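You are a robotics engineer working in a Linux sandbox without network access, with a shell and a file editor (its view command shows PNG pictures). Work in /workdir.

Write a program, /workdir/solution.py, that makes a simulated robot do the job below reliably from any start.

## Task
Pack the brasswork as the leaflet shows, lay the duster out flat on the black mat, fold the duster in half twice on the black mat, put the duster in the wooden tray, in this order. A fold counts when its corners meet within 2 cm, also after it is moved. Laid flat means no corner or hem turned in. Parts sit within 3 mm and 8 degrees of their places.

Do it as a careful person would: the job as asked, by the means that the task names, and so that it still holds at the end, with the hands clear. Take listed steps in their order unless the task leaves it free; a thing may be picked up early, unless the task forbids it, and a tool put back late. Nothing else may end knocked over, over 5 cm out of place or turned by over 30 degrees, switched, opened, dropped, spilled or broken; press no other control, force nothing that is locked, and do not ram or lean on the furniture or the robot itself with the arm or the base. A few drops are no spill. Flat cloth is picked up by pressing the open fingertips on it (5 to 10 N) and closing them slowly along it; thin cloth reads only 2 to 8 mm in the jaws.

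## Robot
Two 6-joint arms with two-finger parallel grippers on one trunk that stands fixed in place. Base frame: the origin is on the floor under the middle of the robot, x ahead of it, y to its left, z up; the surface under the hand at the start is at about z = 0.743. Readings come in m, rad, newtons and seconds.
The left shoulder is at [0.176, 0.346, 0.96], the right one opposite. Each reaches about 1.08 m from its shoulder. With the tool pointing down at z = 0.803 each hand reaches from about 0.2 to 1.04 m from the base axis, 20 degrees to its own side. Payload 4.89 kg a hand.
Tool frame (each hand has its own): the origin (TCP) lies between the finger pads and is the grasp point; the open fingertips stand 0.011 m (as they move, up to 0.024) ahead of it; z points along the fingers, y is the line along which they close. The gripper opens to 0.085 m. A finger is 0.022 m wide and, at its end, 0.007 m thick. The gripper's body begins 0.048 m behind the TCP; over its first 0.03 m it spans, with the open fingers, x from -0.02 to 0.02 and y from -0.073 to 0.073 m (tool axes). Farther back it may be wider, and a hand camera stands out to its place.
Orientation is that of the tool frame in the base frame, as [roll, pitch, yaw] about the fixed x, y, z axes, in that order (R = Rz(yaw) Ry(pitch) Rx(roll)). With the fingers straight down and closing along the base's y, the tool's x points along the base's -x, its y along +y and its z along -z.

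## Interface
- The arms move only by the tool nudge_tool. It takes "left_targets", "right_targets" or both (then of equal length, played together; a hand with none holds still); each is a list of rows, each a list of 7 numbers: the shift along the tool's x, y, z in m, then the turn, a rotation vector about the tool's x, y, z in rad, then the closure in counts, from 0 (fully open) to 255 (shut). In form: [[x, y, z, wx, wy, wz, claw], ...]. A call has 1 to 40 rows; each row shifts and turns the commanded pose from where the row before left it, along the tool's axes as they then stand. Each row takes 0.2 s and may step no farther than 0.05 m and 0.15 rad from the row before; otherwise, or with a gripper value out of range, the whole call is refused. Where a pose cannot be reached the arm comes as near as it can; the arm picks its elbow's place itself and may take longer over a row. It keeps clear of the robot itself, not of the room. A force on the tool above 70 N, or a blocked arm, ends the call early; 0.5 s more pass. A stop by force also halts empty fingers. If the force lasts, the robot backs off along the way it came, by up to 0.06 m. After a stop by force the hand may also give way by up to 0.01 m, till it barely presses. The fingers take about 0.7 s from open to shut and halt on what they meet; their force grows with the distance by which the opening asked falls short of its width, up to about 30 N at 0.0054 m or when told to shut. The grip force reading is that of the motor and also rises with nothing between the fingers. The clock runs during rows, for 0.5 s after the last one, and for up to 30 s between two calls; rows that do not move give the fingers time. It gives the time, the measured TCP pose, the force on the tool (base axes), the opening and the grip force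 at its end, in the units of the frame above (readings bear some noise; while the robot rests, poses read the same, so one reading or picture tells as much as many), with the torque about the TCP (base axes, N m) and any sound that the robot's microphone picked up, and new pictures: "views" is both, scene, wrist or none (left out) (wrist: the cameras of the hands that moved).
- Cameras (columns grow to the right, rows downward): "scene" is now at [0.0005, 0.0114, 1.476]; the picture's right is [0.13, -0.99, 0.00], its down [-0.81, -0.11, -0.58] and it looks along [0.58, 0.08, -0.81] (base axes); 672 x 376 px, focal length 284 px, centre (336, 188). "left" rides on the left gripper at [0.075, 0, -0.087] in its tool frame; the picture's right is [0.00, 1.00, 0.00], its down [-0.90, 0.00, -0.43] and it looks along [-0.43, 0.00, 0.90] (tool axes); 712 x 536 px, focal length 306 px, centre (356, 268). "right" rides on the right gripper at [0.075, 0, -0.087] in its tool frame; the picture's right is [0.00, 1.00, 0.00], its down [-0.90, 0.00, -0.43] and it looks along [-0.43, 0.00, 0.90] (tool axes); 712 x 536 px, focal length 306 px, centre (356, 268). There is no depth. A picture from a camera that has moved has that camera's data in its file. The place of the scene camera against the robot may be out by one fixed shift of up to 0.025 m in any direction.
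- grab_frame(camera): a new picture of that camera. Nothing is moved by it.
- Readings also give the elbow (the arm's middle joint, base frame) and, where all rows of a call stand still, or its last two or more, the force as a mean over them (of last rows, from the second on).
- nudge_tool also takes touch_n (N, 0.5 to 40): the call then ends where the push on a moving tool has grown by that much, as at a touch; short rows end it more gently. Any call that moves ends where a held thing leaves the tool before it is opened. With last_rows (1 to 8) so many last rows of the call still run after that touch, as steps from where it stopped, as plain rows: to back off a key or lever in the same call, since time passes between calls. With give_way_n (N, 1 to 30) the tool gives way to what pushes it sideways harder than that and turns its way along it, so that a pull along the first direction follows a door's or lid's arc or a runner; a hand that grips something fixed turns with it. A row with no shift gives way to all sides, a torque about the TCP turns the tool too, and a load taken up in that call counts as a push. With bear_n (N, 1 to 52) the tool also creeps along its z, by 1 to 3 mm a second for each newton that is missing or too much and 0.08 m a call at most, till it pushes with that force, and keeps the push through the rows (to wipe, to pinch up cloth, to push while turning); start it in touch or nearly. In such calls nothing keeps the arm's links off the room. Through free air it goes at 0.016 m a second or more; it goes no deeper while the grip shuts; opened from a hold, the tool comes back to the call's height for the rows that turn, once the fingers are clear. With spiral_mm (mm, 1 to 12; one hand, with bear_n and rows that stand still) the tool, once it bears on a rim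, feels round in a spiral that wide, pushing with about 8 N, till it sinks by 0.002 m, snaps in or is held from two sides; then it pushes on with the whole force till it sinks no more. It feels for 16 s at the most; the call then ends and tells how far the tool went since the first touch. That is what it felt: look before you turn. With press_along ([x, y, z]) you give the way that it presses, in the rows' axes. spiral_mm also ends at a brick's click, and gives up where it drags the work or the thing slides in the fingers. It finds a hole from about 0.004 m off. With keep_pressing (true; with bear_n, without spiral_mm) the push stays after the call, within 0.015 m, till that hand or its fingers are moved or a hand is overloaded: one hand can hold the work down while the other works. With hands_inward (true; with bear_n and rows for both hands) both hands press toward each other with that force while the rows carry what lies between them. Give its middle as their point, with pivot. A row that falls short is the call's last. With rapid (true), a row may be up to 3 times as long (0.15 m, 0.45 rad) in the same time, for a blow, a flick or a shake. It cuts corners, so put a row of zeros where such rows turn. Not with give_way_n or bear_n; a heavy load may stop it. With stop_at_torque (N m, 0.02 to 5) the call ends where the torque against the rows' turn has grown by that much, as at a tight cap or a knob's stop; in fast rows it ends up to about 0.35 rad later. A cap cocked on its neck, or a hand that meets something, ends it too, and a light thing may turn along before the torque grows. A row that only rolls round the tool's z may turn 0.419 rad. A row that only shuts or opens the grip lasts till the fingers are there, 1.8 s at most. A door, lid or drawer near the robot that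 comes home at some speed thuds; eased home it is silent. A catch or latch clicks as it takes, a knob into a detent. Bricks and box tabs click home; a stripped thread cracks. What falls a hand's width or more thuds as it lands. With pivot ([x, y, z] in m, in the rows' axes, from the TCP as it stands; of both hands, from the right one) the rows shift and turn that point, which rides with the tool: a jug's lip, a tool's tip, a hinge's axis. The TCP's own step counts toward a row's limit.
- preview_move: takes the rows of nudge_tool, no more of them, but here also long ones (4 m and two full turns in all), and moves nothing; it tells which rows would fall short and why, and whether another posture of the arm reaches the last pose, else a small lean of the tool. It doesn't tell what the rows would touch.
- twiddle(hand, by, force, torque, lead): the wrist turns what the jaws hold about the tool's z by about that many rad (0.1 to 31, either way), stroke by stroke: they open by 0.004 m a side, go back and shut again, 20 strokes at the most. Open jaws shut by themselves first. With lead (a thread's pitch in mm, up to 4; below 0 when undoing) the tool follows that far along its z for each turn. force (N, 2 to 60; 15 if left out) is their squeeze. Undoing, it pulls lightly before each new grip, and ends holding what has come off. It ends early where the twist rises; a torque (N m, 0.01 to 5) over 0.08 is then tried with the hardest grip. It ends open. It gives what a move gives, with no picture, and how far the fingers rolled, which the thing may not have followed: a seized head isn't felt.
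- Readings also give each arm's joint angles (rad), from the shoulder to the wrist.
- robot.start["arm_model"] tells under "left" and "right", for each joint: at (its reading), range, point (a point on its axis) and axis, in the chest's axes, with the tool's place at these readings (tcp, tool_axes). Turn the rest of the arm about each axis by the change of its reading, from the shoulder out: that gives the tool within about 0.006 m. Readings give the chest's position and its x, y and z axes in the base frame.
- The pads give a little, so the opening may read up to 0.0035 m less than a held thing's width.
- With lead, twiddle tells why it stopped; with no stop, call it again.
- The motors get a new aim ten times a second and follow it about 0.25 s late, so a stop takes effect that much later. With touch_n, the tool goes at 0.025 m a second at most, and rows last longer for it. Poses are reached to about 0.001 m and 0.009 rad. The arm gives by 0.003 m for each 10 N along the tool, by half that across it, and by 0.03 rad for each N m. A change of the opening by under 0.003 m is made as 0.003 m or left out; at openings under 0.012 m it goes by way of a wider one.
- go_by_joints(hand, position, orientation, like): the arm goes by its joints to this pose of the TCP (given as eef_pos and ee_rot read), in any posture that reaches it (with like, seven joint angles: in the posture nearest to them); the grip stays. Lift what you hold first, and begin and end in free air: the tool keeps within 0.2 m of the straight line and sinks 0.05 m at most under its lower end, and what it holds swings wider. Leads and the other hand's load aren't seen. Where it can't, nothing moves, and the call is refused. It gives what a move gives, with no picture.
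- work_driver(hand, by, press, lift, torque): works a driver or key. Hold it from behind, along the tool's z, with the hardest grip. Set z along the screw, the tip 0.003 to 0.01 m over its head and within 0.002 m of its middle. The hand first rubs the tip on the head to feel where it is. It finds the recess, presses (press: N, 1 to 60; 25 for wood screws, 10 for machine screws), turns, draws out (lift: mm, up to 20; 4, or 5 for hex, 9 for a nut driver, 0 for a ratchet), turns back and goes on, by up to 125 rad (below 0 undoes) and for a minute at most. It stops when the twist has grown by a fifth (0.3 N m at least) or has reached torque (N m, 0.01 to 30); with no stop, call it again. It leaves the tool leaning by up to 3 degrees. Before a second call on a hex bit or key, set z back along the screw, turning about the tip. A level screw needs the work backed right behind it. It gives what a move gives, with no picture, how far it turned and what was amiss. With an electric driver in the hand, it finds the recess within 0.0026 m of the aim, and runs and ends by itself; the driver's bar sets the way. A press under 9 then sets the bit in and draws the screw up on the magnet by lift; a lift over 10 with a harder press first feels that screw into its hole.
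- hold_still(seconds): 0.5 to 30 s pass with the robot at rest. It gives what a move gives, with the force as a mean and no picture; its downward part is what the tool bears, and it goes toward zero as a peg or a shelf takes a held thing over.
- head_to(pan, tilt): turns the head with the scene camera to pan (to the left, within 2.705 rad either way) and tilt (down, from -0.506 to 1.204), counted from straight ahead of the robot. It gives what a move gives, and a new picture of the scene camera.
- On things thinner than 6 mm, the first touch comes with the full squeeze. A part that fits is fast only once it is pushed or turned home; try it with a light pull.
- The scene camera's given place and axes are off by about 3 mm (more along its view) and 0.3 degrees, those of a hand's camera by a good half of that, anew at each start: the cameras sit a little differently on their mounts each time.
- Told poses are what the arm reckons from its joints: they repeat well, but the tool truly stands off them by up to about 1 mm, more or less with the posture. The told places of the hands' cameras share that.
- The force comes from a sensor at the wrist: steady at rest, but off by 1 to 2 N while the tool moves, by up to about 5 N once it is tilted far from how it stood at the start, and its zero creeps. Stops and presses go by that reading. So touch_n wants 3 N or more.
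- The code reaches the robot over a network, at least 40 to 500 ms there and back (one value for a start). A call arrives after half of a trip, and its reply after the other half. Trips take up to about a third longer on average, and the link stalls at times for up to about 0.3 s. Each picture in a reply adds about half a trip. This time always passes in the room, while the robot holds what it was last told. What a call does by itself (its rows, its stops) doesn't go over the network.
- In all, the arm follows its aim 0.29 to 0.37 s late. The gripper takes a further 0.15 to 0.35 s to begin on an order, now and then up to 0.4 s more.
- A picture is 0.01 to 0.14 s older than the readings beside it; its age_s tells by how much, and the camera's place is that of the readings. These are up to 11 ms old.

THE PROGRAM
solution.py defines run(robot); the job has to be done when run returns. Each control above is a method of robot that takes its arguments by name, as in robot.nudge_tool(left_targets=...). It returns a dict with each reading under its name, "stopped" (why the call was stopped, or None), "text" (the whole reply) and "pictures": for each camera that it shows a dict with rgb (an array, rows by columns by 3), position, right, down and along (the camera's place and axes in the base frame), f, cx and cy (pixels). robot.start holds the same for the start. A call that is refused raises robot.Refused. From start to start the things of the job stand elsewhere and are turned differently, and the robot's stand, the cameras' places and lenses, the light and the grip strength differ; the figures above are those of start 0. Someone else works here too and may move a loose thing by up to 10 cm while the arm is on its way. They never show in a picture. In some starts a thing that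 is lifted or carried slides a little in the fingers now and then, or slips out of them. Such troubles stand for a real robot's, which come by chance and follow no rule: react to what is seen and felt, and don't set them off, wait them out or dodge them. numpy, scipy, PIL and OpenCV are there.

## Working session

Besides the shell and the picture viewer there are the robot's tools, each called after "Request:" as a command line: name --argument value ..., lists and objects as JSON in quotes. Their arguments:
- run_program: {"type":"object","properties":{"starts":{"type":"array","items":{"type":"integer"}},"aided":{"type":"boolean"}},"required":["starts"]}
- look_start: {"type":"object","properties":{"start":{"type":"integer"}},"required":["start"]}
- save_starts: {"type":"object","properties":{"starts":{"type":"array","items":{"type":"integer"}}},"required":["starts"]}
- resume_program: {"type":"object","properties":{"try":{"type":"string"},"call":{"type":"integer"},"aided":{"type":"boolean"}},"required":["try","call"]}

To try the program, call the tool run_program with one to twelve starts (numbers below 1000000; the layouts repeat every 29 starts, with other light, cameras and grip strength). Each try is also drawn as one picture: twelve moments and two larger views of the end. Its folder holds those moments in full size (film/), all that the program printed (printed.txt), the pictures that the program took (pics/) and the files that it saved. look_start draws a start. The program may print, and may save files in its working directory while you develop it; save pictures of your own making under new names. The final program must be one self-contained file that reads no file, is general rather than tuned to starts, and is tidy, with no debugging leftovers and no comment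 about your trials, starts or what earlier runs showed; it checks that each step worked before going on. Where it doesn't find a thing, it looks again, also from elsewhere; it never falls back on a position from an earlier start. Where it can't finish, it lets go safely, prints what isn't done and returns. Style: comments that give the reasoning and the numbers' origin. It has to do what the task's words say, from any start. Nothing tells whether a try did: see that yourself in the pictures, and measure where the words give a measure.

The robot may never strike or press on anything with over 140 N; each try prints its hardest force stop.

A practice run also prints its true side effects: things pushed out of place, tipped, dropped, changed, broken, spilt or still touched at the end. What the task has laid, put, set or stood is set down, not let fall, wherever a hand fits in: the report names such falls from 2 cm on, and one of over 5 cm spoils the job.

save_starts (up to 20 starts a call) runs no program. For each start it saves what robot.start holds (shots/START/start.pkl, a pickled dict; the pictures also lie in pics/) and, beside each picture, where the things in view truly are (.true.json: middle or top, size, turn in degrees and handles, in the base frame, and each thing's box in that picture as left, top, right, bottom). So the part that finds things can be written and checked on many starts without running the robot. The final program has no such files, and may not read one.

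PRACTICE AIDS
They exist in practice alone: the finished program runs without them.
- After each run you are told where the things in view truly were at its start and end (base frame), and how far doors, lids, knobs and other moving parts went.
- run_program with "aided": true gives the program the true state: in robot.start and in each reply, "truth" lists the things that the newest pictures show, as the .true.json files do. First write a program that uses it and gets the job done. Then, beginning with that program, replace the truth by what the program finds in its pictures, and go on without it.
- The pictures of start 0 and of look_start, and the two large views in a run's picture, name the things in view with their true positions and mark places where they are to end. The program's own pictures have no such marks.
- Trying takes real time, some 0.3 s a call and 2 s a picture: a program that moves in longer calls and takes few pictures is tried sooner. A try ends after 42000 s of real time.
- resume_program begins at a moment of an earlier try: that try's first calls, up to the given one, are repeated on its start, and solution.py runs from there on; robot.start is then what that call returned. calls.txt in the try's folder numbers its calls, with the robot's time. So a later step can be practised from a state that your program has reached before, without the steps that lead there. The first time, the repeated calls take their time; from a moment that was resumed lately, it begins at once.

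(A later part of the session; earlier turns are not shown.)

Request:
run_program --starts '[116,117,118,120,121,124,126,127,128,129,130,137]' --aided true

```text
start 116: the program ran to its end; ended at 400 s after 218 calls; force stops 0; side effects: none; picture: runs/025_start116/film.png
truly, at the start (base frame, m): engine lamp middle [0.451, 0.706, 0.773], turned -23.0 degrees; safety valve middle [0.416, 0.572, 0.769], turned -5.0 degrees; engine lamp middle [0.548, 0.661, 0.773], turned 61.0 degrees; grease cup middle [0.426, 0.429, 0.758], turned -166.0 degrees; whistle middle [0.419, 0.487, 0.777], turned -14.0 degrees; grease cup middle [0.464, 0.628, 0.758], turned 4.0 degrees; duster middle [0.765, -0.352, 0.742], its own corners [[0.629, -0.112, 0.744], [0.537, -0.466, 0.755], [0.891, -0.583, 0.737], [0.992, -0.216, 0.741]], 100% lying open; black mat top [0.535, 0.1, 0.743], turned 90.0 degrees; brass tray top [0.456, -0.332, 0.745], turned -86.0 degrees; carrying block middle [0.57, 0.495, 0.752], turned -90.0 degrees; leaflet middle [0.862, 0.519, 0.873], turned -81.0 degrees; wooden tray middle [0.456, -0.332, 0.754], turned -86.0 degrees
truly, at the end (base frame, m): duster middle [0.435, 0.051, 0.748], its own corners [[0.341, 0.243, 0.744], [0.41, -0.111, 0.744], [0.366, -0.131, 0.744], [0.344, 0.235, 0.757]], 48% lying open; black mat top [0.535, 0.1, 0.743], turned 90.0 degrees; brass tray top [0.456, -0.332, 0.745], turned -86.0 degrees; wooden tray middle [0.456, -0.332, 0.754], turned -86.0 degrees

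start 117: the program ran to its end; ended at 394 s after 217 calls; force stops 0; side effects: none; picture: runs/025_start117/film.png
truly, at the start (base frame, m): engine lamp middle [0.48, 0.574, 0.773], turned -112.0 degrees; safety valve middle [0.472, 0.479, 0.769], turned -158.0 degrees; engine lamp middle [0.632, 0.635, 0.773], turned 27.0 degrees; grease cup middle [0.566, 0.459, 0.758], turned 110.0 degrees; whistle middle [0.549, 0.4, 0.777], turned 80.0 degrees; grease cup middle [0.529, 0.702, 0.758], turned -57.0 degrees; duster middle [0.857, -0.337, 0.744], its own corners [[0.682, -0.125, 0.745], [0.653, -0.486, 0.746], [1.02, -0.545, 0.741], [1.059, -0.165, 0.741]], 100% lying open; black mat top [0.635, 0.1, 0.743], turned 90.0 degrees; brass tray top [0.57, -0.339, 0.745], turned -90.0 degrees; wooden tray middle [0.57, -0.339, 0.754], turned -90.0 degrees; carrying block middle [0.67, 0.495, 0.752], turned -90.0 degrees
truly, at the end (base frame, m): duster middle [0.575, -0.293, 0.761], its own corners [[0.497, -0.212, 0.771], [0.591, -0.403, 0.764], [0.579, -0.15, 0.744], [0.561, -0.144, 0.744]], 28% lying open; brass tray top [0.57, -0.339, 0.745], turned -90.0 degrees; wooden tray middle [0.57, -0.339, 0.754], turned -90.0 degrees

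start 118: the program ran to its end; ended at 283 s after 164 calls; force stops 2, the hardest at 101 N; side effects: none; picture: runs/025_start118/film.png
truly, at the start (base frame, m): engine lamp middle [0.463, 0.373, 0.773], turned 7.0 degrees; safety valve middle [0.609, 0.577, 0.769], turned 143.0 degrees; engine lamp middle [0.435, 0.439, 0.773], turned 40.0 degrees; grease cup middle [0.364, 0.313, 0.758], turned -40.0 degrees; whistle middle [0.529, 0.459, 0.777], turned -87.0 degrees; grease cup middle [0.396, 0.367, 0.758], turned 4.0 degrees; duster middle [0.822, -0.454, 0.742], its own corners [[0.67, -0.223, 0.744], [0.603, -0.588, 0.762], [0.964, -0.677, 0.74], [1.04, -0.303, 0.741]], 100% lying open; black mat top [0.585, 0.0, 0.743], turned 90.0 degrees; brass tray top [0.518, -0.453, 0.745], turned -87.0 degrees; carrying block middle [0.62, 0.395, 0.752], turned -90.0 degrees; leaflet middle [0.933, 0.425, 0.873], turned -88.0 degrees; wooden tray middle [0.518, -0.453, 0.754], turned -87.0 degrees
truly, at the end (base frame, m): duster middle [0.482, -0.052, 0.748], its own corners [[0.39, 0.144, 0.744], [0.415, -0.234, 0.744], [0.412, -0.236, 0.744], [0.388, 0.129, 0.746]], 48% lying open; black mat top [0.585, 0.0, 0.743], turned 90.0 degrees; brass tray top [0.518, -0.453, 0.745], turned -87.0 degrees; wooden tray middle [0.518, -0.453, 0.754], turned -87.0 degrees

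start 120: the program ran to its end; ended at 253 s after 161 calls; force stops 0; side effects: none; picture: runs/025_start120/film.png
truly, at the start (base frame, m): engine lamp middle [0.419, 0.571, 0.773], turned 125.0 degrees; safety valve middle [0.44, 0.414, 0.769], turned 178.0 degrees; engine lamp middle [0.485, 0.655, 0.773], turned -94.0 degrees; grease cup middle [0.354, 0.447, 0.758], turned -2.0 degrees; whistle middle [0.37, 0.663, 0.777], turned 171.0 degrees; grease cup middle [0.46, 0.498, 0.758], turned 38.0 degrees; duster middle [0.732, -0.321, 0.745], its own corners [[0.533, -0.141, 0.744], [0.544, -0.498, 0.741], [0.921, -0.507, 0.741], [0.911, -0.125, 0.741]], 100% lying open; black mat top [0.535, 0.1, 0.743], turned 90.0 degrees; brass tray top [0.47, -0.32, 0.745], turned -90.0 degrees; carrying block middle [0.57, 0.495, 0.752], turned -90.0 degrees; leaflet middle [0.889, 0.449, 0.873], turned -87.0 degrees; wooden tray middle [0.47, -0.32, 0.754], turned -90.0 degrees
truly, at the end (base frame, m): safety valve middle [0.44, 0.414, 0.769], turned 178.0 degrees; grease cup middle [0.46, 0.498, 0.758], turned 38.0 degrees; duster middle [0.472, -0.322, 0.753], its own corners [[0.386, -0.232, 0.746], [0.383, -0.237, 0.75], [0.384, -0.218, 0.747], [0.396, -0.246, 0.747]], 26% lying open; black mat top [0.535, 0.1, 0.743], turned 90.0 degrees; brass tray top [0.47, -0.32, 0.745], turned -90.0 degrees; wooden tray middle [0.47, -0.32, 0.754], turned -90.0 degrees; carrying block middle [0.57, 0.495, 0.752], turned -90.0 degrees; leaflet middle [0.889, 0.449, 0.873], turned -87.0 degrees

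start 121: the program ran to its end; ended at 302 s after 178 calls; force stops 0; side effects: none; picture: runs/025_start121/film.png
truly, at the start (base frame, m): engine lamp middle [0.476, 0.605, 0.773], turned 166.0 degrees; safety valve middle [0.485, 0.67, 0.769], turned 98.0 degrees; engine lamp middle [0.546, 0.454, 0.773], turned -94.0 degrees; grease cup middle [0.519, 0.519, 0.758], turned 114.0 degrees; whistle middle [0.541, 0.563, 0.777], turned 88.0 degrees; grease cup middle [0.465, 0.459, 0.758], turned 141.0 degrees; duster middle [0.833, -0.337, 0.745], its own corners [[0.63, -0.171, 0.744], [0.649, -0.521, 0.741], [1.027, -0.516, 0.741], [1.006, -0.137, 0.741]], 100% lying open; black mat top [0.635, 0.1, 0.743], turned 90.0 degrees; brass tray top [0.57, -0.32, 0.745], turned -90.0 degrees; carrying block middle [0.67, 0.495, 0.752], turned -90.0 degrees; wooden tray middle [0.57, -0.32, 0.754], turned -90.0 degrees
truly, at the end (base frame, m): engine lamp middle [0.546, 0.454, 0.773], turned -94.0 degrees; duster middle [0.569, -0.335, 0.751], its own corners [[0.485, -0.245, 0.746], [0.491, -0.248, 0.757], [0.486, -0.238, 0.759], [0.484, -0.24, 0.748]], 26% lying open; black mat top [0.635, 0.1, 0.743], turned 90.0 degrees; brass tray top [0.57, -0.32, 0.745], turned -90.0 degrees; wooden tray middle [0.57, -0.32, 0.754], turned -90.0 degrees; carrying block middle [0.67, 0.495, 0.752], turned -90.0 degrees; leaflet middle [0.95, 0.435, 0.873], turned -77.0 degrees

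start 124: the program ran to its end; ended at 314 s after 168 calls; force stops 0; side effects: none; picture: runs/025_start124/film.png
truly, at the start (base frame, m): engine lamp middle [0.455, 0.423, 0.773], turned -64.0 degrees; safety valve middle [0.499, 0.328, 0.769], turned -82.0 degrees; engine lamp middle [0.405, 0.34, 0.773], turned -138.0 degrees; grease cup middle [0.519, 0.42, 0.758], turned 128.0 degrees; whistle middle [0.528, 0.519, 0.777], turned -14.0 degrees; grease cup middle [0.466, 0.493, 0.758], turned 47.0 degrees; duster middle [0.831, -0.41, 0.742], its own corners [[0.607, -0.258, 0.752], [0.673, -0.625, 0.741], [1.045, -0.565, 0.741], [0.978, -0.189, 0.741]], 100% lying open; black mat top [0.585, 0.0, 0.743], turned 90.0 degrees; brass tray top [0.507, -0.431, 0.745], turned -92.0 degrees; wooden tray middle [0.507, -0.431, 0.754], turned -92.0 degrees; carrying block middle [0.62, 0.395, 0.752], turned -90.0 degrees
truly, at the end (base frame, m): safety valve middle [0.499, 0.328, 0.769], turned -82.0 degrees; engine lamp middle [0.405, 0.34, 0.773], turned -138.0 degrees; duster middle [0.518, -0.379, 0.755], its own corners [[0.392, -0.33, 0.746], [0.467, -0.344, 0.753], [0.558, -0.225, 0.746], [0.574, -0.216, 0.744]], 33% lying open; black mat top [0.585, 0.0, 0.743], turned 90.0 degrees; brass tray top [0.507, -0.431, 0.745], turned -92.0 degrees; wooden tray middle [0.507, -0.431, 0.754], turned -92.0 degrees; carrying block middle [0.62, 0.395, 0.752], turned -90.0 degrees; leaflet middle [0.923, 0.334, 0.873], turned -91.0 degrees

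start 126: the program ran to its end; ended at 270 s after 172 calls; force stops 0; side effects: none; picture: runs/025_start126/film.png
truly, at the start (base frame, m): engine lamp middle [0.419, 0.443, 0.773], turned 170.0 degrees; safety valve middle [0.498, 0.36, 0.769], turned 169.0 degrees; engine lamp middle [0.424, 0.545, 0.773], turned -157.0 degrees; grease cup middle [0.389, 0.334, 0.758], turned -97.0 degrees; whistle middle [0.621, 0.533, 0.777], turned 23.0 degrees; grease cup middle [0.525, 0.533, 0.758], turned -178.0 degrees; duster middle [0.843, -0.4, 0.741], its own corners [[0.63, -0.224, 0.744], [0.67, -0.604, 0.741], [1.047, -0.571, 0.741], [1.007, -0.191, 0.741]], 100% lying open; black mat top [0.585, 0.0, 0.743], turned 90.0 degrees; brass tray top [0.51, -0.448, 0.745], turned -84.0 degrees; wooden tray middle [0.51, -0.448, 0.754], turned -84.0 degrees; carrying block middle [0.62, 0.395, 0.752], turned -90.0 degrees; leaflet middle [0.916, 0.353, 0.873], turned -90.0 degrees
truly, at the end (base frame, m): duster middle [0.517, -0.397, 0.76], its own corners [[0.528, -0.35, 0.746], [0.413, -0.381, 0.755], [0.543, -0.238, 0.746], [0.541, -0.236, 0.744]], 29% lying open; brass tray top [0.51, -0.448, 0.745], turned -84.0 degrees; wooden tray middle [0.51, -0.448, 0.754], turned -84.0 degrees

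start 127: the program ran to its end; ended at 283 s after 169 calls; force stops 1, the hardest at 70 N; side effects: none; picture: runs/025_start127/film.png
truly, at the start (base frame, m): engine lamp middle [0.53, 0.639, 0.773], turned 37.0 degrees; safety valve middle [0.438, 0.368, 0.769], turned 167.0 degrees; engine lamp middle [0.613, 0.576, 0.773], turned 6.0 degrees; grease cup middle [0.551, 0.468, 0.758], turned 115.0 degrees; whistle middle [0.535, 0.359, 0.777], turned -116.0 degrees; grease cup middle [0.447, 0.5, 0.758], turned -77.0 degrees; duster middle [0.864, -0.415, 0.742], its own corners [[0.739, -0.169, 0.744], [0.632, -0.525, 0.767], [0.979, -0.643, 0.716], [1.097, -0.29, 0.741]], 100% lying open; black mat top [0.635, 0.05, 0.743], turned 90.0 degrees; brass tray top [0.56, -0.388, 0.745], turned -91.0 degrees; carrying block middle [0.67, 0.445, 0.752], turned -90.0 degrees; wooden tray middle [0.56, -0.388, 0.754], turned -91.0 degrees; leaflet middle [0.958, 0.415, 0.873], turned -90.0 degrees
truly, at the end (base frame, m): safety valve middle [0.438, 0.368, 0.769], turned 167.0 degrees; whistle middle [0.535, 0.359, 0.777], turned -116.0 degrees; duster middle [0.558, -0.389, 0.757], its own corners [[0.54, -0.317, 0.746], [0.477, -0.305, 0.747], [0.483, -0.291, 0.746], [0.497, -0.293, 0.746]], 24% lying open; black mat top [0.635, 0.05, 0.743], turned 90.0 degrees; brass tray top [0.56, -0.388, 0.745], turned -91.0 degrees; wooden tray middle [0.56, -0.388, 0.754], turned -91.0 degrees; carrying block middle [0.67, 0.445, 0.752], turned -90.0 degrees; leaflet middle [0.958, 0.415, 0.873], turned -90.0 degrees

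start 128: the program ran to its end; ended at 326 s after 163 calls; force stops 0; side effects: none; picture: runs/025_start128/film.png
truly, at the start (base frame, m): engine lamp middle [0.679, 0.647, 0.773], turned -57.0 degrees; safety valve middle [0.471, 0.413, 0.769], turned -53.0 degrees; engine lamp middle [0.42, 0.478, 0.773], turned -82.0 degrees; grease cup middle [0.514, 0.492, 0.758], turned 68.0 degrees; whistle middle [0.524, 0.591, 0.777], turned 131.0 degrees; grease cup middle [0.438, 0.564, 0.758], turned 13.0 degrees; duster middle [0.791, -0.324, 0.744], its own corners [[0.609, -0.121, 0.744], [0.59, -0.486, 0.757], [0.961, -0.526, 0.741], [0.987, -0.145, 0.741]], 100% lying open; black mat top [0.585, 0.1, 0.743], turned 90.0 degrees; brass tray top [0.509, -0.337, 0.745], turned -92.0 degrees; carrying block middle [0.62, 0.495, 0.752], turned -90.0 degrees; leaflet middle [0.909, 0.443, 0.873], turned -80.0 degrees; wooden tray middle [0.509, -0.337, 0.754], turned -92.0 degrees
truly, at the end (base frame, m): engine lamp middle [0.679, 0.647, 0.773], turned -57.0 degrees; safety valve middle [0.471, 0.413, 0.769], turned -53.0 degrees; engine lamp middle [0.42, 0.478, 0.773], turned -82.0 degrees; grease cup middle [0.514, 0.492, 0.758], turned 68.0 degrees; duster middle [0.511, -0.349, 0.751], its own corners [[0.422, -0.249, 0.746], [0.435, -0.269, 0.762], [0.437, -0.25, 0.762], [0.441, -0.264, 0.747]], 27% lying open; black mat top [0.585, 0.1, 0.743], turned 90.0 degrees; brass tray top [0.509, -0.337, 0.745], turned -92.0 degrees; wooden tray middle [0.509, -0.337, 0.754], turned -92.0 degrees; carrying block middle [0.62, 0.495, 0.752], turned -90.0 degrees; leaflet middle [0.909, 0.443, 0.873], turned -80.0 degrees

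start 129: the program ran to its end; ended at 294 s after 172 calls; force stops 0; side effects: none; picture: runs/025_start129/film.png
truly, at the start (base frame, m): engine lamp middle [0.568, 0.434, 0.773], turned -133.0 degrees; safety valve middle [0.571, 0.366, 0.769], turned -92.0 degrees; engine lamp middle [0.506, 0.431, 0.773], turned 24.0 degrees; grease cup middle [0.529, 0.519, 0.758], turned 142.0 degrees; whistle middle [0.427, 0.426, 0.777], turned -13.0 degrees; grease cup middle [0.626, 0.578, 0.758], turned 165.0 degrees; duster middle [0.867, -0.386, 0.741], its own corners [[0.689, -0.176, 0.744], [0.671, -0.555, 0.761], [1.036, -0.591, 0.741], [1.065, -0.21, 0.741]], 100% lying open; black mat top [0.635, 0.05, 0.743], turned 90.0 degrees; brass tray top [0.558, -0.4, 0.745], turned -94.0 degrees; carrying block middle [0.67, 0.445, 0.752], turned -90.0 degrees; wooden tray middle [0.558, -0.4, 0.754], turned -94.0 degrees
truly, at the end (base frame, m): engine lamp middle [0.568, 0.434, 0.773], turned -133.0 degrees; safety valve middle [0.571, 0.366, 0.769], turned -92.0 degrees; engine lamp middle [0.506, 0.431, 0.773], turned 24.0 degrees; duster middle [0.557, -0.415, 0.753], its own corners [[0.455, -0.334, 0.746], [0.499, -0.319, 0.758], [0.486, -0.305, 0.746], [0.479, -0.313, 0.747]], 26% lying open; black mat top [0.635, 0.05, 0.743], turned 90.0 degrees; brass tray top [0.558, -0.4, 0.745], turned -94.0 degrees; wooden tray middle [0.558, -0.4, 0.754], turned -94.0 degrees; carrying block middle [0.67, 0.445, 0.752], turned -90.0 degrees; leaflet middle [0.975, 0.468, 0.873], turned -86.0 degrees

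start 130: the program ran to its end; ended at 260 s after 172 calls; force stops 0; side effects: none; picture: runs/025_start130/film.png
truly, at the start (base frame, m): engine lamp middle [0.443, 0.597, 0.773], turned -74.0 degrees; safety valve middle [0.35, 0.425, 0.769], turned 115.0 degrees; engine lamp middle [0.467, 0.44, 0.773], turned -114.0 degrees; grease cup middle [0.463, 0.505, 0.758], turned 33.0 degrees; whistle middle [0.408, 0.462, 0.777], turned 17.0 degrees; grease cup middle [0.378, 0.51, 0.758], turned -85.0 degrees; duster middle [0.769, -0.293, 0.741], its own corners [[0.556, -0.121, 0.745], [0.594, -0.494, 0.741], [0.971, -0.464, 0.741], [0.932, -0.084, 0.741]], 100% lying open; black mat top [0.535, 0.1, 0.743], turned 90.0 degrees; brass tray top [0.456, -0.325, 0.745], turned -89.0 degrees; carrying block middle [0.57, 0.495, 0.752], turned -90.0 degrees; wooden tray middle [0.456, -0.325, 0.754], turned -89.0 degrees; leaflet middle [0.904, 0.53, 0.873], turned -88.0 degrees
truly, at the end (base frame, m): safety valve middle [0.35, 0.425, 0.769], turned 115.0 degrees; engine lamp middle [0.467, 0.44, 0.773], turned -114.0 degrees; grease cup middle [0.463, 0.505, 0.758], turned 33.0 degrees; whistle middle [0.408, 0.462, 0.777], turned 17.0 degrees; duster middle [0.456, -0.33, 0.753], its own corners [[0.375, -0.212, 0.746], [0.373, -0.253, 0.752], [0.376, -0.238, 0.748], [0.398, -0.235, 0.749]], 25% lying open; black mat top [0.535, 0.1, 0.743], turned 90.0 degrees; brass tray top [0.456, -0.325, 0.745], turned -89.0 degrees; wooden tray middle [0.456, -0.325, 0.754], turned -89.0 degrees; carrying block middle [0.57, 0.495, 0.752], turned -90.0 degrees; leaflet middle [0.904, 0.53, 0.873], turned -88.0 degrees

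start 137: the program ran to its end; ended at 284 s after 192 calls; force stops 2, the hardest at 86 N; side effects: none; picture: runs/025_start137/film.png
truly, at the start (base frame, m): engine lamp middle [0.429, 0.492, 0.773], turned 22.0 degrees; safety valve middle [0.36, 0.41, 0.769], turned -86.0 degrees; engine lamp middle [0.46, 0.635, 0.773], turned 5.0 degrees; grease cup middle [0.507, 0.579, 0.758], turned 132.0 degrees; whistle middle [0.397, 0.361, 0.777], turned 83.0 degrees; grease cup middle [0.446, 0.399, 0.758], turned 88.0 degrees; duster middle [0.741, -0.378, 0.744], its own corners [[0.565, -0.169, 0.744], [0.535, -0.535, 0.765], [0.906, -0.585, 0.741], [0.942, -0.206, 0.741]], 100% lying open; black mat top [0.535, 0.05, 0.743], turned 90.0 degrees; brass tray top [0.466, -0.392, 0.745], turned -89.0 degrees; carrying block middle [0.57, 0.445, 0.752], turned -90.0 degrees; leaflet middle [0.897, 0.364, 0.873], turned -94.0 degrees; wooden tray middle [0.466, -0.392, 0.754], turned -89.0 degrees
truly, at the end (base frame, m): whistle middle [0.397, 0.361, 0.777], turned 83.0 degrees; grease cup middle [0.446, 0.399, 0.758], turned 88.0 degrees; duster middle [0.471, -0.394, 0.755], its own corners [[0.417, -0.294, 0.746], [0.382, -0.327, 0.754], [0.394, -0.292, 0.756], [0.399, -0.306, 0.754]], 23% lying open; black mat top [0.535, 0.05, 0.743], turned 90.0 degrees; brass tray top [0.466, -0.392, 0.745], turned -89.0 degrees; wooden tray middle [0.466, -0.392, 0.754], turned -89.0 degrees; carrying block middle [0.57, 0.445, 0.752], turned -90.0 degrees; leaflet middle [0.897, 0.364, 0.873], turned -94.0 degrees
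```

```bash
cd /workdir; head -qn1 runs/025_*/log.txt; python dev/steps.py FOLD1 runs/025_*; python dev/steps.py FOLD2 runs/025_*
```

```text
layout 0 V 0 S 0
layout 1 V 1 S 0
layout 2 V 2 S 0
layout 4 V 0 S 1
layout 5 V 1 S 1
layout 8 V 2 S 1
layout 10 V 0 S 2
layout 11 V 1 S 2
layout 12 V 2 S 2
layout 13 V 0 S 3
layout 14 V 1 S 3
layout 21 V 2 S 3
start116 layout 0 V 0 S 0
    start (7,-379,0)(3,-379,2)(2,-8,13)
    rbear52:0,0 rbear52:0,0 rbear52:0,0 rbear52:0,0 rbear52:0,0 rbear34:0,0 rbear17:0,0 rshut:0,0 lbear52:0,0 lbear52:0,0 lbear52:0,0 lbear52:0,0 lbear52:0,0 lbear34:0,0 lbear17:0,0 lshut:0,0 taken:0,0 rlifted:0,0 rdown(67,-355,0)(25,-372,16)(3,-8,13) ropened(68,-355,0)(19,-380,0)(3,-8,13) !FOLD False
    rbear52:0,0 rbear52:0,0 rbear52:0,0 rbear52:0,0 rbear34:0,0 rbear17:0,0 rshut:0,0 lbear52:0,0 lbear52:0,0 lbear52:0,0 lbear52:0,0 lbear52:0,0 lbear34:0,0 lbear17:0,0 lshut:0,0 taken:0,0 rlifted:0,0 rdown(69,-353,0)(33,-371,11)(3,-8,13) ropened(69,-353,0)(25,-377,0)(3,-8,13) !FOLD False
    rbear52:0,0 rbear52:0,0 rbear52:0,0 rbear52:0,0 rbear34:0,0 rbear17:0,0 rshut:0,0 lbear52:0,0 lbear52:0,0 lbear52:0,0 lbear52:0,0 lbear52:0,0 lbear34:0,0 lbear17:0,0 lshut:0,0 taken:0,0 rlifted:0,0 rdown(69,-354,0)(32,-370,10)(3,-8,13) ropened(69,-354,0)(25,-374,0)(3,-8,13) !FOLD False
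   
start117 layout 1 V 1 S 0
    start (3,-382,1)(2,-384,3)(3,-8,9)
    rbear52:0,0 rbear52:0,0 rbear52:0,0 rbear52:0,0 rbear34:0,-1 rbear17:0,-1 rshut:0,-1 lbear52:0,-1 lbear52:0,-1 lbear52:0,-1 lbear52:0,-1 lbear52:0,-1 lbear34:0,-1 lbear17:0,-2 lshut:0,-2 taken:0,-2 rlifted:0,-2 rdown(52,-365,0)(19,-373,14)(3,-12,7) ropened(52,-365,0)(18,-386,0)(3,-12,7) !FOLD False
    rbear52:0,-4 rbear52:0,-4 rbear52:0,-4 rbear34:0,-4 rbear17:0,-4 rshut:0,-4 lbear52:0,-4 lbear52:0,-4 lbear52:0,-4 lbear52:0,-4 lbear52:0,-4 lbear34:0,-4 lbear17:0,-4 lshut:0,-4 taken:0,-4 rlifted:0,-4 rover:0,-4 carried(113,-176,18)(7,-64,19)(2,-11,2) ropened(114,-175,16)(5,-14,16)(2,-12,2) runrolled(115,-171,14)(3,-12,7)(2,-11,2) rironed(115,-171,14)(3,-12,7)(2,-12,2) close(115,-171,14)(3,-12,7)(2,-12,2)
start118 layout 2 V 2 S 0
    start (7,-380,0)(4,-379,1)(5,-2,2)
    rbear52:0,0 rbear52:0,0 rbear52:0,0 rbear52:0,0 rbear34:0,0 !#86at 101 N rbear17:0,-1 !TAKE False rdown(21,-376,7)(18,-381,6)(5,-4,2) ropened(19,-378,0)(11,-382,0)(5,-4,2) !FOLD False
    rbear52:0,-2 rbear52:0,-2 rbear52:0,-2 rbear52:0,-2 rbear52:0,-2 rbear34:0,-3 rbear17:0,-4 !#111at 84 N !TAKE False rdown(30,-358,26)(22,-357,33)(4,-6,2) ropened(22,-375,0)(13,-379,3)(4,-6,2) !FOLD False
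    rbear52:-1,-5 rbear52:-1,-5 rbear52:-1,-5 rbear34:-1,-5 rbear17:-1,-5 rshut:-1,-14 rpitched:-1,-14 lbear52:-1,-14 lbear52:-1,-14 lbear52:-1,-14 lbear52:-1,-14 lbear52:-1,-14 lbear34:-1,-14 lbear17:-1,-14 lshut:-1,-14 taken:-1,-14 rlifted:-1,-14 rdown(30,-370,14)(28,-372,15)(-2,-15,2) ropened(25,-378,0)(22,-380,0)(-2,-15,2) !FOLD False
   
start120 layout 4 V 0 S 1
    start (9,-380,0)(6,-377,1)(8,-3,2)
    rbear52:0,0 rbear52:0,0 rbear52:0,0 rbear52:0,0 rbear34:0,0 rbear17:-1,-1 rshut:-1,-7 lbear52:-1,-10 lbear34:-2,-12 lbear17:-2,-12 lshut:-2,-12 taken:-2,-13 rlifted:-2,-12 rover:-2,-12 carried(37,-72,19)(17,-53,41)(2,-13,2) ropened(36,-72,22)(2,9,23)(2,-13,2) runrolled(15,0,22)(2,18,0)(2,-13,2) rironed(18,-3,27)(0,16,5)(2,-13,2) close(10,4,5)(0,17,0)(2,-13,2)
start121 layout 5 V 1 S 1
    start (7,-379,0)(1,-377,0)(-2,-7,2)
    rbear52:0,0 rbear52:0,0 rbear52:0,0 rbear34:0,0 rbear17:0,0 rshut:0,0 lbear52:0,0 lbear52:0,0 lbear52:0,0 lbear52:0,0 lbear52:0,0 lbear34:0,0 lbear17:0,0 lshut:0,0 taken:0,0 rlifted:0,0 rover:0,0 carried(14,-64,22)(6,-60,27)(0,-7,1) ropened(13,-15,15)(5,-1,8)(0,-7,1) runrolled(10,8,4)(4,0,3)(0,-7,1) rironed(14,10,6)(5,0,4)(0,-7,1) close(8,-3,8)(4,0,3)(0,-7,1)
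start124 layout 8 V 2 S 1
    start (7,-381,0)(3,-381,2)(1,-4,3)
    rbear52:0,0 rbear52:0,0 rbear52:0,0 rbear34:0,0 rbear17:0,-1 rshut:-1,-1 rpitched:-1,-1 lbear52:-1,-1 lbear52:-1,-1 lbear52:-1,-1 lbear34:-1,-2 lbear17:-1,-2 lshut:-1,-2 taken:-1,-2 rlifted:-1,-2 rover:-1,-2 carried(20,-51,26)(7,-44,36)(2,-5,2) ropened(17,-32,27)(7,0,9)(2,-5,2) runrolled(13,-17,16)(5,1,3)(2,-5,2) rironed(12,-17,16)(5,1,2)(2,-5,2) close(12,-17,16)(5,1,2)(2,-5,2)
start126 layout 10 V 0 S 2
    start (8,-381,0)(7,-380,1)(6,-6,7)
    rbear52:0,0 rbear52:0,0 rbear52:0,0 rbear52:0,0 rbear34:0,0 rbear17:-2,-2 rshut:-2,-2 lbear52:-2,-2 lbear52:-2,-2 lbear52:-2,-2 lbear52:-2,-2 lbear52:-2,-2 lbear34:-2,-2 lbear17:-2,-2 lshut:-2,-2 taken:-2,-2 rlifted:-2,-2 rover:-2,-2 carried(22,-52,28)(17,-54,46)(6,-5,4) ropened(12,-36,30)(3,6,9)(6,-5,2) runrolled(8,-6,16)(3,7,4)(6,-5,2) rironed(10,-4,18)(4,8,2)(6,-5,2) close(7,-4,15)(3,8,4)(6,-5,2)
start127 layout 11 V 1 S 2
    start (5,-381,0)(6,-381,2)(1,-6,3)
    rbear52:0,0 rbear52:0,0 rbear52:0,0 rbear52:0,0 rbear34:0,0 rbear17:0,0 !#87at 70 N rshut:0,0 lbear52:0,0 lbear52:0,0 lbear52:0,0 lbear52:0,0 lbear52:0,0 lbear34:0,0 lbear17:0,0 lshut:0,0 taken:0,0 rlifted:0,0 rover:0,0 carried(6,-62,24)(2,-55,24)(1,-6,2) ropened(0,-14,13)(4,-2,12)(1,-6,2) runrolled(-7,-3,7)(-3,3,4)(1,-6,2) rironed(-3,1,7)(-3,3,6)(1,-6,2) close(-4,0,7)(-3,3,5)(1,-6,2)
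start128 layout 12 V 2 S 2
    start (-2,-380,0)(-8,-379,2)(0,-3,2)
    rbear52:0,0 rbear52:0,0 rbear52:0,0 rbear34:0,0 rbear17:0,0 rshut:0,-2 rpitched:0,-2 lbear52:-1,-2 lbear52:-1,-2 lbear34:-1,-2 lbear17:-1,-2 lshut:-1,-2 taken:-1,-2 rlifted:-1,-2 rover:-1,-2 carried(21,-55,24)(7,-56,36)(1,-4,2) ropened(17,-23,17)(9,0,10)(1,-4,2) runrolled(10,-17,15)(3,2,2)(1,-4,2) rironed(11,-17,17)(4,3,3)(3,-3,2) close(11,-16,15)(3,3,3)(2,-3,2)
start129 layout 13 V 0 S 3
    start (6,-382,0)(-1,-381,2)(1,-4,2)
    rbear52:0,0 rbear52:0,0 rbear52:0,0 rbear52:0,0 rbear34:0,0 rbear17:0,0 rshut:-1,0 lbear52:-1,-1 lbear52:-1,-1 lbear52:-1,-1 lbear52:-1,-1 lbear52:-1,-1 lbear34:-1,-1 lbear17:-1,-1 lshut:-1,-1 taken:-1,-1 rlifted:-1,-1 rover:-1,-1 carried(15,-61,19)(2,-53,22)(2,-3,2) ropened(11,-13,15)(7,2,11)(2,-4,2) runrolled(7,-8,12)(6,4,3)(2,-4,2) rironed(7,-9,11)(6,3,4)(2,-4,2) close(7,-9,12)(7,4,3)(2,-4,2)
start130 layout 14 V 1 S 3
    start (13,-380,0)(9,-376,1)(8,-1,3)
    rbear52:0,0 rbear52:0,0 rbear52:0,0 rbear52:0,0 rbear34:0,0 rbear17:0,0 rshut:0,0 lbear52:0,-1 lbear52:0,-1 lbear52:0,-1 lbear52:0,-1 lbear52:0,-1 lbear34:0,-1 lbear17:0,-1 lshut:0,-1 taken:0,-1 rlifted:0,-1 rover:0,-1 carried(11,-61,19)(7,-59,24)(11,-2,2) ropened(7,-12,14)(3,-2,10)(10,-2,2) runrolled(6,-10,11)(2,-1,4)(10,-2,2) rironed(7,-10,12)(3,-1,3)(11,-2,2) close(6,-10,11)(3,-1,3)(10,-2,2)
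start137 layout 21 V 2 S 3
    start (9,-381,0)(8,-379,2)(7,-3,2)
    rbear52:0,0 rbear52:0,0 rbear52:0,0 rbear34:0,0 rbear17:0,0 !#89at 84 N !TAKE False rdown(42,-363,0)(26,-367,23)(7,-3,2) ropened(38,-371,0)(19,-374,27)(7,-3,2) !FOLD False
    rbear52:0,0 rbear52:0,0 rbear52:0,0 rbear52:0,0 rbear52:0,0 rbear34:0,0 rbear17:0,0 rshut:0,-3 rpitched:0,-3 lbear52:0,-3 lbear52:0,-3 lbear52:0,-3 lbear34:0,-3 lbear17:0,-3 lshut:0,-3 taken:0,-3 rlifted:0,-3 rover:0,-3 carried(33,-66,33)(11,-38,46)(7,-6,2) ropened(16,-23,22)(12,5,5)(7,-6,2) runrolled(14,-22,20)(10,5,4)(7,-6,2) rironed(14,-22,20)(11,4,6)(7,-6,2) close(13,-22,18)(10,4,4)(7,-6,2)
start116 layout 0 V 0 S 0
start117 layout 1 V 1 S 0
    start (115,-171,14)(3,-12,7)(2,-12,2)
    rshut(112,-154,22)(1,-14,8)(3,-12,2) rhang(88,23,217)(21,3,14)(7,-1,12) rmat(58,-179,33)(23,0,0)(3,-12,2) rdragged(68,-176,34)(17,-3,2)(2,-13,2) rhang(81,17,223)(43,131,8)(27,119,4) rtray(88,-184,4)(82,62,-28)(64,68,-28) close(94,-191,-7)(82,62,-27)(64,68,-27)
start118 layout 2 V 2 S 0
start120 layout 4 V 0 S 1
    start (10,4,5)(0,17,0)(2,-13,2)
    rshut(7,3,5)(-2,17,0)(2,-14,2) rhang(9,60,27)(3,48,6)(6,45,32) rmat(-1,4,5)(0,23,0)(8,-11,1) rdragged(-6,-5,3)(-6,14,3)(6,-23,1) rhang(-29,30,29)(-24,25,8)(-12,21,35) rtray(-4,-5,4)(-3,14,1)(9,-15,1) close(-3,-5,4)(-2,14,1)(10,-14,1)
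start121 layout 5 V 1 S 1
    start (8,-3,8)(4,0,3)(0,-7,1)
    rshut(7,-10,8)(3,1,3)(0,-6,1) rhang(13,18,17)(5,13,3)(3,16,5) rmat(15,11,20)(1,6,4)(-4,4,1) rdragged(13,-2,12)(1,2,13)(-2,0,2) rhang(5,24,21)(-4,19,8)(-6,12,8) rtray(7,-3,10)(2,7,13)(-1,5,2) close(6,-3,11)(1,7,13)(-1,5,2)
start124 layout 8 V 2 S 1
    start (12,-17,16)(5,1,2)(2,-5,2)
    rshut(10,-19,15)(5,0,2)(2,-4,2) rhang(33,3,40)(10,-3,-16)(-3,-10,-18) rmat(37,-23,29)(33,52,10)(21,51,13) rdragged(64,-13,4)(109,108,1)(93,114,0) rhang(49,14,35)(111,128,-22)(94,133,-23) rtray(75,-15,7)(166,106,6)(182,114,-2) close(75,-14,7)(166,105,0)(182,114,-2)
start126 layout 10 V 0 S 2
    start (7,-4,15)(3,8,4)(6,-5,2)
    rshut(5,-9,15)(2,6,4)(6,-5,2) rhang(-14,24,32)(3,50,-7)(-4,34,-10) rmat(-81,24,5)(-19,109,0)(-27,94,2) rdragged(-80,-5,0)(-27,101,2)(-27,100,0) rhang(-74,17,31)(6,171,-16)(5,166,-18) rtray(-115,-32,8)(15,112,0)(13,114,-2) close(-115,-31,9)(15,112,0)(13,114,-2)
start127 layout 11 V 1 S 2
    start (-4,0,7)(-3,3,5)(1,-6,2)
    rshut(-6,-3,6)(-4,5,4)(1,-5,2) rhang(-8,42,17)(-3,43,2)(1,43,5) rmat(12,4,4)(16,13,2)(28,15,1) rdragged(9,4,6)(12,15,4)(25,17,2) rhang(-32,51,6)(-27,49,-8)(-18,51,-7) rtray(-63,13,0)(-57,26,-1)(-43,24,-1) close(-63,12,1)(-57,26,0)(-43,24,0)
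start128 layout 12 V 2 S 2
    start (11,-16,15)(3,3,3)(2,-3,2)
    rshut(9,-19,14)(2,1,3)(2,-3,2) rhang(-8,66,38)(3,34,10)(9,25,5) rmat(2,12,18)(5,30,1)(6,21,-5) rdragged(3,-27,12)(0,-8,3)(-1,-6,1) rhang(7,43,34)(14,22,9)(13,8,5) rtray(13,-20,16)(15,-1,16)(19,-15,1) close(13,-20,16)(15,-1,16)(19,-15,1)
start129 layout 13 V 0 S 3
    start (7,-9,12)(7,4,3)(2,-4,2)
    rshut(6,-12,12)(6,4,3)(2,-4,2) rhang(30,21,11)(18,9,-7)(13,10,0) rmat(31,5,10)(20,16,4)(15,5,2) rdragged(34,0,11)(23,13,3)(16,4,2) rhang(38,55,8)(23,43,-11)(15,38,-4) rtray(45,15,11)(32,29,1)(24,20,1) close(44,15,12)(31,29,0)(24,21,1)
start130 layout 14 V 1 S 3
    start (6,-10,11)(3,-1,3)(10,-2,2)
    rshut(6,-14,10)(3,-1,3)(10,-2,2) rhang(-6,31,50)(-7,22,34)(16,17,28) rmat(1,-25,9)(2,-13,4)(18,-18,2) rdragged(0,-37,6)(0,-24,2)(17,-21,2) rhang(-2,23,49)(-2,8,34)(22,4,30) rtray(-2,-42,6)(1,-27,2)(23,-24,3) close(-2,-41,6)(1,-26,2)(23,-23,3)
start137 layout 21 V 2 S 3
    start (13,-22,18)(10,4,4)(7,-6,2)
    rshut(11,-26,19)(8,4,3)(7,-7,2) rhang(-38,40,49)(-27,39,13)(-20,35,19) rmat(-50,-4,18)(-38,29,8)(-32,19,9) rdragged(-65,-13,21)(-53,18,7)(-47,9,10) rhang(-45,39,44)(-32,33,6)(-25,33,14) rtray(-35,-34,8)(-23,2,11)(-18,-12,7) close(-35,-33,8)(-23,2,10)(-18,-12,8)
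```

```bash
cd /workdir; ls runs | sed 's/_start.*//' | uniq -c | tr '\n' ' '; for f in dev/e1.py dev/e3.py dev/e4.py; do echo "== $f"; cat $f | cut -c1-220; done; for r in 019 020 021 023; do d=$(ls -d runs/${r}_* | head -1); echo "== $r"; grep -n "^P = " -A2 $d/solution.py | cut -c1-250; grep -n "P.update" $d/solution.py | cut -c1-300; done
```

```text
      1 002       1 004       1 005       1 006       2 007       8 008       1 009      12 010       3 011       4 012       1 013      12 014       1 015      12 016      12 017      12 018      12 019      12 020      12 021       1 022      12 023      12 024      12 025 == dev/e1.py
import json
def run(robot):
    b = B(robot)
    def shot(name):
        r = b.snap(L)
        c = r['pictures'][L]
        pickle.dump(dict(pic=c, truth=r.get('truth'), tcp=b.pose(L)[0], rot=b.pose(L)[1].as_matrix(), gap=b.last['left_finger_gap'], q=b.last['left_joint angles']), open(name + '.pkl', 'wb'))
    b.go(L, [0.53, 0.5, 1.1], down(0, -0.25)); shot('survey')
    blk = np.array(b.thing('carrying block')[0]['centre'])
    b.go(L, [blk[0] + 0.0, blk[1] + 0.06, 1.08], down(0, -0.25)); shot('survey2')
    parts = [t for t in b.last['truth'] if t['name'] in ('engine lamp', 'safety valve', 'grease cup', 'whistle')]
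    b.go(L, [blk[0] + 0.08, blk[1] - 0.02, 1.02], down(0, 0.7)); shot('leaflet')
    for k, yaw in enumerate((0, 1.5, -1.5)):
        b.go(L, blk + Rot.from_euler('z', yaw).apply([0.045, 0, 0.12]), down(yaw)); shot('block%d' % k)
    for k, t in enumerate(parts):
        c = np.array(t['centre'])
        yaw = (k % 3 - 1) * 0.8
        b.claw[L] = counts(0.05)
        b.go(L, [c[0], c[1], 0.86], down(yaw)); shot('part%d' % k)
    b.claw[L] = 0
    seen = set()
    for k, t in enumerate(parts):
        if t['name'] in seen: continue
        seen.add(t['name'])
        c = np.array(t['centre'])
        b.go(L, [c[0] - 0.02, c[1], 0.885], down(0, 0.65)); shot('side%d' % k)
== dev/e3.py
@logged
def run(robot):
    arms = Arms(robot)
    def shot(name, h=RIGHT):
        r = robot.grab_frame(camera=h); pickle.dump(dict(pic=r['pictures'][h], truth=r.get('truth')), open(name + '.pkl', 'wb'))
    arms.move({LEFT: [([0.5, 0.55, 1.09], down(0, -0.25))], RIGHT: [([0.64, -0.05, 1.22], down(0, -0.16))]}, rest=1); shot('high')
    m = true('black mat')[0]['top']
    arms.go(RIGHT, [m[0] + 0.06, m[1] - 0.02, 1.22], down(0, -0.16), rest=1); shot('mat')
    arms.go(RIGHT, [m[0] + 0.2, m[1] - 0.36, 1.2], down(0, -0.05), rest=1); shot('cloth')
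    arms.go(RIGHT, [m[0] + 0.15, m[1] - 0.25, 1.2], down(1.5, -0.16), rest=1); shot('cloth2')
    if abs(m[0] - 0.485) > 0.01 or robot.start['left_eef_pos'][0] < 0.6: return
    arms.go(LEFT, [0.35, 0.46, 0.9], down())
    first = True
    for az in (0.0, 0.6, -0.5):
      for yaw in (0, 1.57, 2.9, -1.57):
        for pitch in (0, -0.2, 0.2):
            res = ''
            for r in (0.22, 0.24, 0.26, 0.28, 0.30, 0.32):
                p = at(ARM_AXIS[LEFT] + r * toward(az), 0.784)
                rows = arms.rows({LEFT: [(p + 0.08 * UP, down(yaw, pitch)), (p, None)]}, 0.045)[LEFT]
                rep = robot._r.preview_move(left_targets=[[float(v) for v in w] for w in rows])
                bad = 'would fall short' in rep['text'] or any('short' in k for k in rep)
                if first or (bad and first is None): print({k: v for k, v in rep.items() if k not in ('truth', 'pictures')}); first = False
                res += 'x' if bad else '.'
                if not bad: break
            print('az', az, 'yaw', yaw, 'pitch', pitch, res)
      if az == 0.0: print(rep['text'], list(rep))
== dev/e4.py
@logged
def run(robot):
    arms = Arms(robot); A = np.array
    C = corners('start', robot)
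    edge_grasp(arms, {LEFT: (A([0.545, 0.236]), A([0, -1.]), 0.05, 0.004, 0.004, -1), RIGHT: (A([0.545, -0.157]), A([0, 1.]), 0.065, 0.004, 0.005, 1)})
    corners('grasped')
    arms.shift({LEFT: A([0, -0.02, 0.06]), RIGHT: A([0, 0.02, 0.06])}, step=0.015, views='both')
    corners('lifted')
    arms.shift({LEFT: A([0, 0.045, -0.052]), RIGHT: A([0, -0.055, -0.052])}, step=0.015)
    arms.grip([LEFT, RIGHT], 0.03, rows=2)
    arms.shift({LEFT: A([0, 0.03, 0.01]), RIGHT: A([0, -0.03, 0.01])}, step=0.015)
    C = corners('down', robot)
    x = C[:, 0].mean() - 0.19
    edge_grasp(arms, {LEFT: (A([x, 0.19]), A([1., 0]), 0.035, 0.004, 0.003, -1), RIGHT: (A([x, -0.11]), A([1., 0]), 0.055, 0.004, 0.003, -1)})
    corners('grasped')
    arms.shift({LEFT: A([0.02, 0, 0.06]), RIGHT: A([0.02, 0, 0.06])}, step=0.015, views='both')
    corners('lifted')
== 019
876:P = dict(lean=0.0, release=0.035, arc=0.085, short=0.008, carry=0.085, high=0.006, tab=(0.037, 0.045, 0.065), force=14, iron=7, aside=0.0, slidegap=0.012, way=(0.7, 0.7), far=0.07)
877-
878-
1344:    P.update(V[n])
== 020
876:P = dict(lean=0.0, release=0.035, arc=0.085, short=0.003, carry=0.085, high=0.006, tab=(0.035, 0.043, 0.055), force=12, iron=7, aside=0.0, slidegap=0.012, along=(0.06, 0.06))
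877-
878-
1352:    P.update(V[n])
== 021
876:P = dict(lean=(0.0, 0.0), release=0.035, arc=0.085, short=(0.003, -0.003), carry=0.11, high=0.006, tab=(0.035, 0.043, 0.055), force=12, iron=7, slidegap=0.012, along=(0.07, 0.06),
877-         shift=((0.005, -0.005), (0.0, 0.0)), right=0.018)
878-
1364:    P.update(V)
== 023
877:P = dict(release=0.035, arc=0.085, short=(0.003, 0.0), carry=0.11, high=0.006, tab=(0.035, 0.043, 0.055), force=12, iron=7, slidegap=0.012, along=(0.07, 0.06),
878-         right=0.018, eased={1: 0.013, 2: 0.025, 4: 0.016}, extra={1: 0, 2: 0.001, 4: 0}, drag=4, inset=0.028)
879-
1394:    P.update([dict(), dict(drag=3, inset=0.02), dict(drag=6, inset=0.035)][n % 3])
```

```bash
cd /workdir; d=$(ls -d runs/021_* | head -1); sed -n '/def stow/,/^# ---- dev/p' $d/solution.py; cat dev/pk.py; grep -n "note" runs/025_start121/log.txt | tail -14 | cut -c1-60;  grep -n "note" runs/025_start124/log.txt | tail -14 | cut -c1-60; sed -n '/FOLD2/,$p' runs/025_start124/log.txt | grep -v grab | grep -v DUSTER | cut -c1-200
```

```text
    def stow(self, outline):
        """Draws the folded duster by its thick edge over the rim and lays it in the middle of the tray."""
        arms = self.arms
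        tab = P['tab'][2]
        middle = outline.corners[[NEAR_RIGHT, FAR_RIGHT]].mean(0)
        inward = unit(outline.centre - middle)
        hold = Hold(RIGHT, outline.edge(middle, -inward) + tab * inward, inward, 0.0)
        arms.withdraw({LEFT: self.parked(LEFT)}, CLEAR_Z)
        if not self.take(hold, 4, tab):
            self.let_go([hold])
            return False
        self.peek([hold], 'taken')
        back = toward(np.pi / 2 + wrap(self.tray.yaw, np.pi / 2))
        end = self.tray.foot[:2] - back * (SIDE / 4 - tab + P['right'])
        there = Hold(RIGHT, end, back, 0.0)
        height = P['carry']
        tip = at(end, CLOTH_Z + 0.015)
        arms.move({RIGHT: [hold.pose(at(hold.pin - height * inward, CLOTH_Z + height), 0.0, -0.3),
                           there.pose(at(end + height * back, CLOTH_Z + height), 0.0, -0.1), there.pose(tip, 0.0, 0.0)]}, step=0.018)
        held = self.holding([hold])
        self.peek([hold], 'carried')
        self.let_go([there])
        return held

# ---- development harness (not part of the final program)
import sys,pickle,numpy as np
from PIL import Image, ImageDraw
out=sys.argv[1]; cols=int(sys.argv[2]); sc=float(sys.argv[3]); crop=eval(sys.argv[4]); fs=sys.argv[5:]
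ims=[]
for f in fs:
    d=pickle.load(open(f,'rb')); i=Image.fromarray(d['pic']['rgb']).rotate(180)
    if crop: i=i.crop(crop)
    i=i.resize((int(i.size[0]*sc),int(i.size[1]*sc)),Image.LANCZOS); ImageDraw.Draw(i).text((3,3),f[9:],fill=(255,0,255)); ims.append(i)
w,h=ims[0].size
M=Image.new('RGB',(w*cols,h*((len(ims)+cols-1)//cols)))
for k,i in enumerate(ims): M.paste(i,(w*(k%cols),h*(k//cols)))
M.save(out)
199:DUSTER note r ironed v36 [440,247,744] [454,257,750] [44
217:DUSTER note r bear64 v39 [440,247,744] [448,244,752] [44
221:DUSTER note r bear64 v40 [440,247,744] [448,244,752] [44
225:DUSTER note r bear64 v41 [440,247,744] [448,244,752] [44
229:DUSTER note r bear64 v42 [440,247,744] [448,244,752] [44
233:DUSTER note r bear64 v43 [440,247,744] [448,244,752] [44
236:DUSTER note r bear38 v44 [440,247,744] [448,238,752] [44
239:DUSTER note r bear13 v45 [440,247,744] [445,240,752] [44
244:DUSTER note r shut v46 [440,247,744] [447,237,752] [443,
247:DUSTER note r hang v47 [455,215,792] [468,233,809] [460,
250:DUSTER note r mat v48 [448,137,744] [463,148,764] [449,1
253:DUSTER note r dragged v49 [442,25,744] [455,23,756] [443
256:DUSTER note r hang v50 [497,-165,793] [502,-141,814] [49
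259:DUSTER note r tray v51 [485,-245,746] [492,-248,756] [48
183:DUSTER note r ironed v35 [391,145,744] [403,128,760] [39
201:DUSTER note r bear64 v38 [391,145,744] [403,128,760] [39
205:DUSTER note r bear64 v39 [391,145,744] [403,128,760] [39
209:DUSTER note r bear64 v40 [391,145,744] [403,128,760] [39
213:DUSTER note r bear64 v41 [391,145,744] [403,128,760] [39
217:DUSTER note r bear64 v42 [391,145,744] [403,128,760] [39
220:DUSTER note r bear38 v43 [391,145,744] [403,124,760] [39
223:DUSTER note r bear13 v44 [391,145,744] [402,125,759] [39
228:DUSTER note r shut v45 [391,145,744] [401,126,759] [396,
231:DUSTER note r hang v46 [417,130,762] [450,133,802] [427,
234:DUSTER note r mat v47 [419,78,744] [456,55,773] [452,130
237:DUSTER note r dragged v48 [382,-41,744] [446,-54,748] [4
240:DUSTER note r hang v49 [430,-284,767] [479,-270,802] [54
243:DUSTER note r tray v50 [392,-330,746] [467,-345,753] [55
FOLD2
  #130 preview_move  PREVIEW every row is in reach
  #131 nudge_tool  L[13] [0.5344 0.3997 0.9999] F[0.3, -0.5, -1.1] gap 0.0853 t=245.5
  #132 nudge_tool  R[13] [ 0.484  -0.0219  0.769 ] F[0.4, -0.6, -0.1] gap 0.0635 t=249.2
  #133 nudge_tool {'bear_n': 12, 'press_along': [0.001999998666666933, -0.09644232691853022, 0.9953365649788379]} R[7] [ 0.4859 -0.0246  0.7629] F[-2.7, -3.8, 11.4] gap 0.0653 t=251.6
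SHARE -0.72 drop 0.0068
  #135 nudge_tool {'bear_n': 12, 'press_along': [-0.003999989333341867, -0.0834946657967755, 0.9965001961208125]} R[3] [ 0.4858 -0.0227  0.7631] F[-6.4, -4.4, 14.5] gap 0.0653 t=253.9
SHARE -0.81 drop 0.0058
  #137 nudge_tool {'bear_n': 12, 'press_along': [-0.0019999986666669337, -0.08050527699877054, 0.9967521760100073]} R[3] [ 0.4856 -0.0225  0.7629] F[-5.8, -3.5, 12.6] gap 0.0653 t=256.1
SHARE -0.74 drop 0.0048
  #139 nudge_tool {'bear_n': 12, 'press_along': [0.0, -0.0715315111408437, 0.9974383404070183]} R[3] [ 0.4858 -0.0222  0.7626] F[-5.1, -2.8, 11.1] gap 0.0647 t=258.4
SHARE -0.61 drop 0.0041
  #141 nudge_tool {'bear_n': 12, 'press_along': [-0.001999998666666933, -0.0595572689943975, 0.998222886791954]} R[3] [ 0.486  -0.0218  0.7626] F[-7.8, -3.4, 11.9] gap 0.0647 t=260.6
  #143 nudge_tool {'bear_n': 12, 'press_along': [0.0019999986666669333, -0.04857343549901468, 0.998817611663489]} R[6] [ 0.4875 -0.0126  0.7675] F[-2.8, -10.0, 12.1] gap 0.0389 t=263.5
  #145 nudge_tool {'bear_n': 12, 'press_along': [0.001999998666666933, -0.07252876849147956, 0.9973643154567154]} R[6] [ 0.486 -0.001  0.769] F[0.3, -11.0, 12.2] gap 0.0139 t=266.2
  #147 nudge_tool  R[1] [0.4853 0.0012 0.7692] F[0.9, -3.3, 4.5] gap 0.0136 t=267.9
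  #148 nudge_tool  R[1] [0.4854 0.0017 0.7693] F[0.9, -3.2, 6.6] gap 0.0104 t=270.2
TAKE True 
  #150 nudge_tool  R[16] [0.4826 0.1109 0.9703] F[0.5, -0.2, -0.2] gap 0.0093 t=275.0
  #152 nudge_tool  R[19] [ 0.4885 -0.0896  0.7808] F[-0.1, 0.2, 0.0] gap 0.0093 t=280.5
  #154 nudge_tool  R[16] [ 0.4908 -0.1798  0.782 ] F[0.5, 0.0, 0.0] gap 0.0093 t=285.2
  #156 nudge_tool  R[27] [ 0.5143 -0.2792  0.9715] F[0.3, -0.2, -0.3] gap 0.0093 t=292.3
  #158 nudge_tool  R[19] [ 0.5084 -0.4885  0.7811] F[0.6, -0.3, -0.3] gap 0.0096 t=297.6
  #160 nudge_tool  R[2] [ 0.5082 -0.4883  0.781 ] F[0.3, -0.7, -0.2] gap 0.0357 t=300.4
  #161 nudge_tool  R[2] [ 0.5078 -0.4891  0.8397] F[0.4, -0.5, -0.4] gap 0.0357 t=301.8
STOW True 
  #162 preview_move  PREVIEW every row is in reach
  #163 nudge_tool  L[7] [0.5354 0.3995 1.    ] F[-0.3, -0.6, -1.2] gap 0.0853 R[7] [ 0.4893 -0.4311  0.9517] F[0.3, -0.2, -0.1] gap 0.0853 t=305.4
SEE v51 [391,-335] [437,-522] [656,-290] [576,-215] area 0.352 yaw 0.62
  #165 preview_move  PREVIEW every row is in reach
  #166 nudge_tool  L[10] [0.5345 0.3989 0.9998] F[-0.3, 0.1, -1.2] gap 0.0853 R[10] [ 0.3994 -0.3431  0.8081] F[0.2, -0.6, 0.0] gap 0.0853 t=309.4
DONE [ 0.5091 -0.4316  0.74  ]
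```

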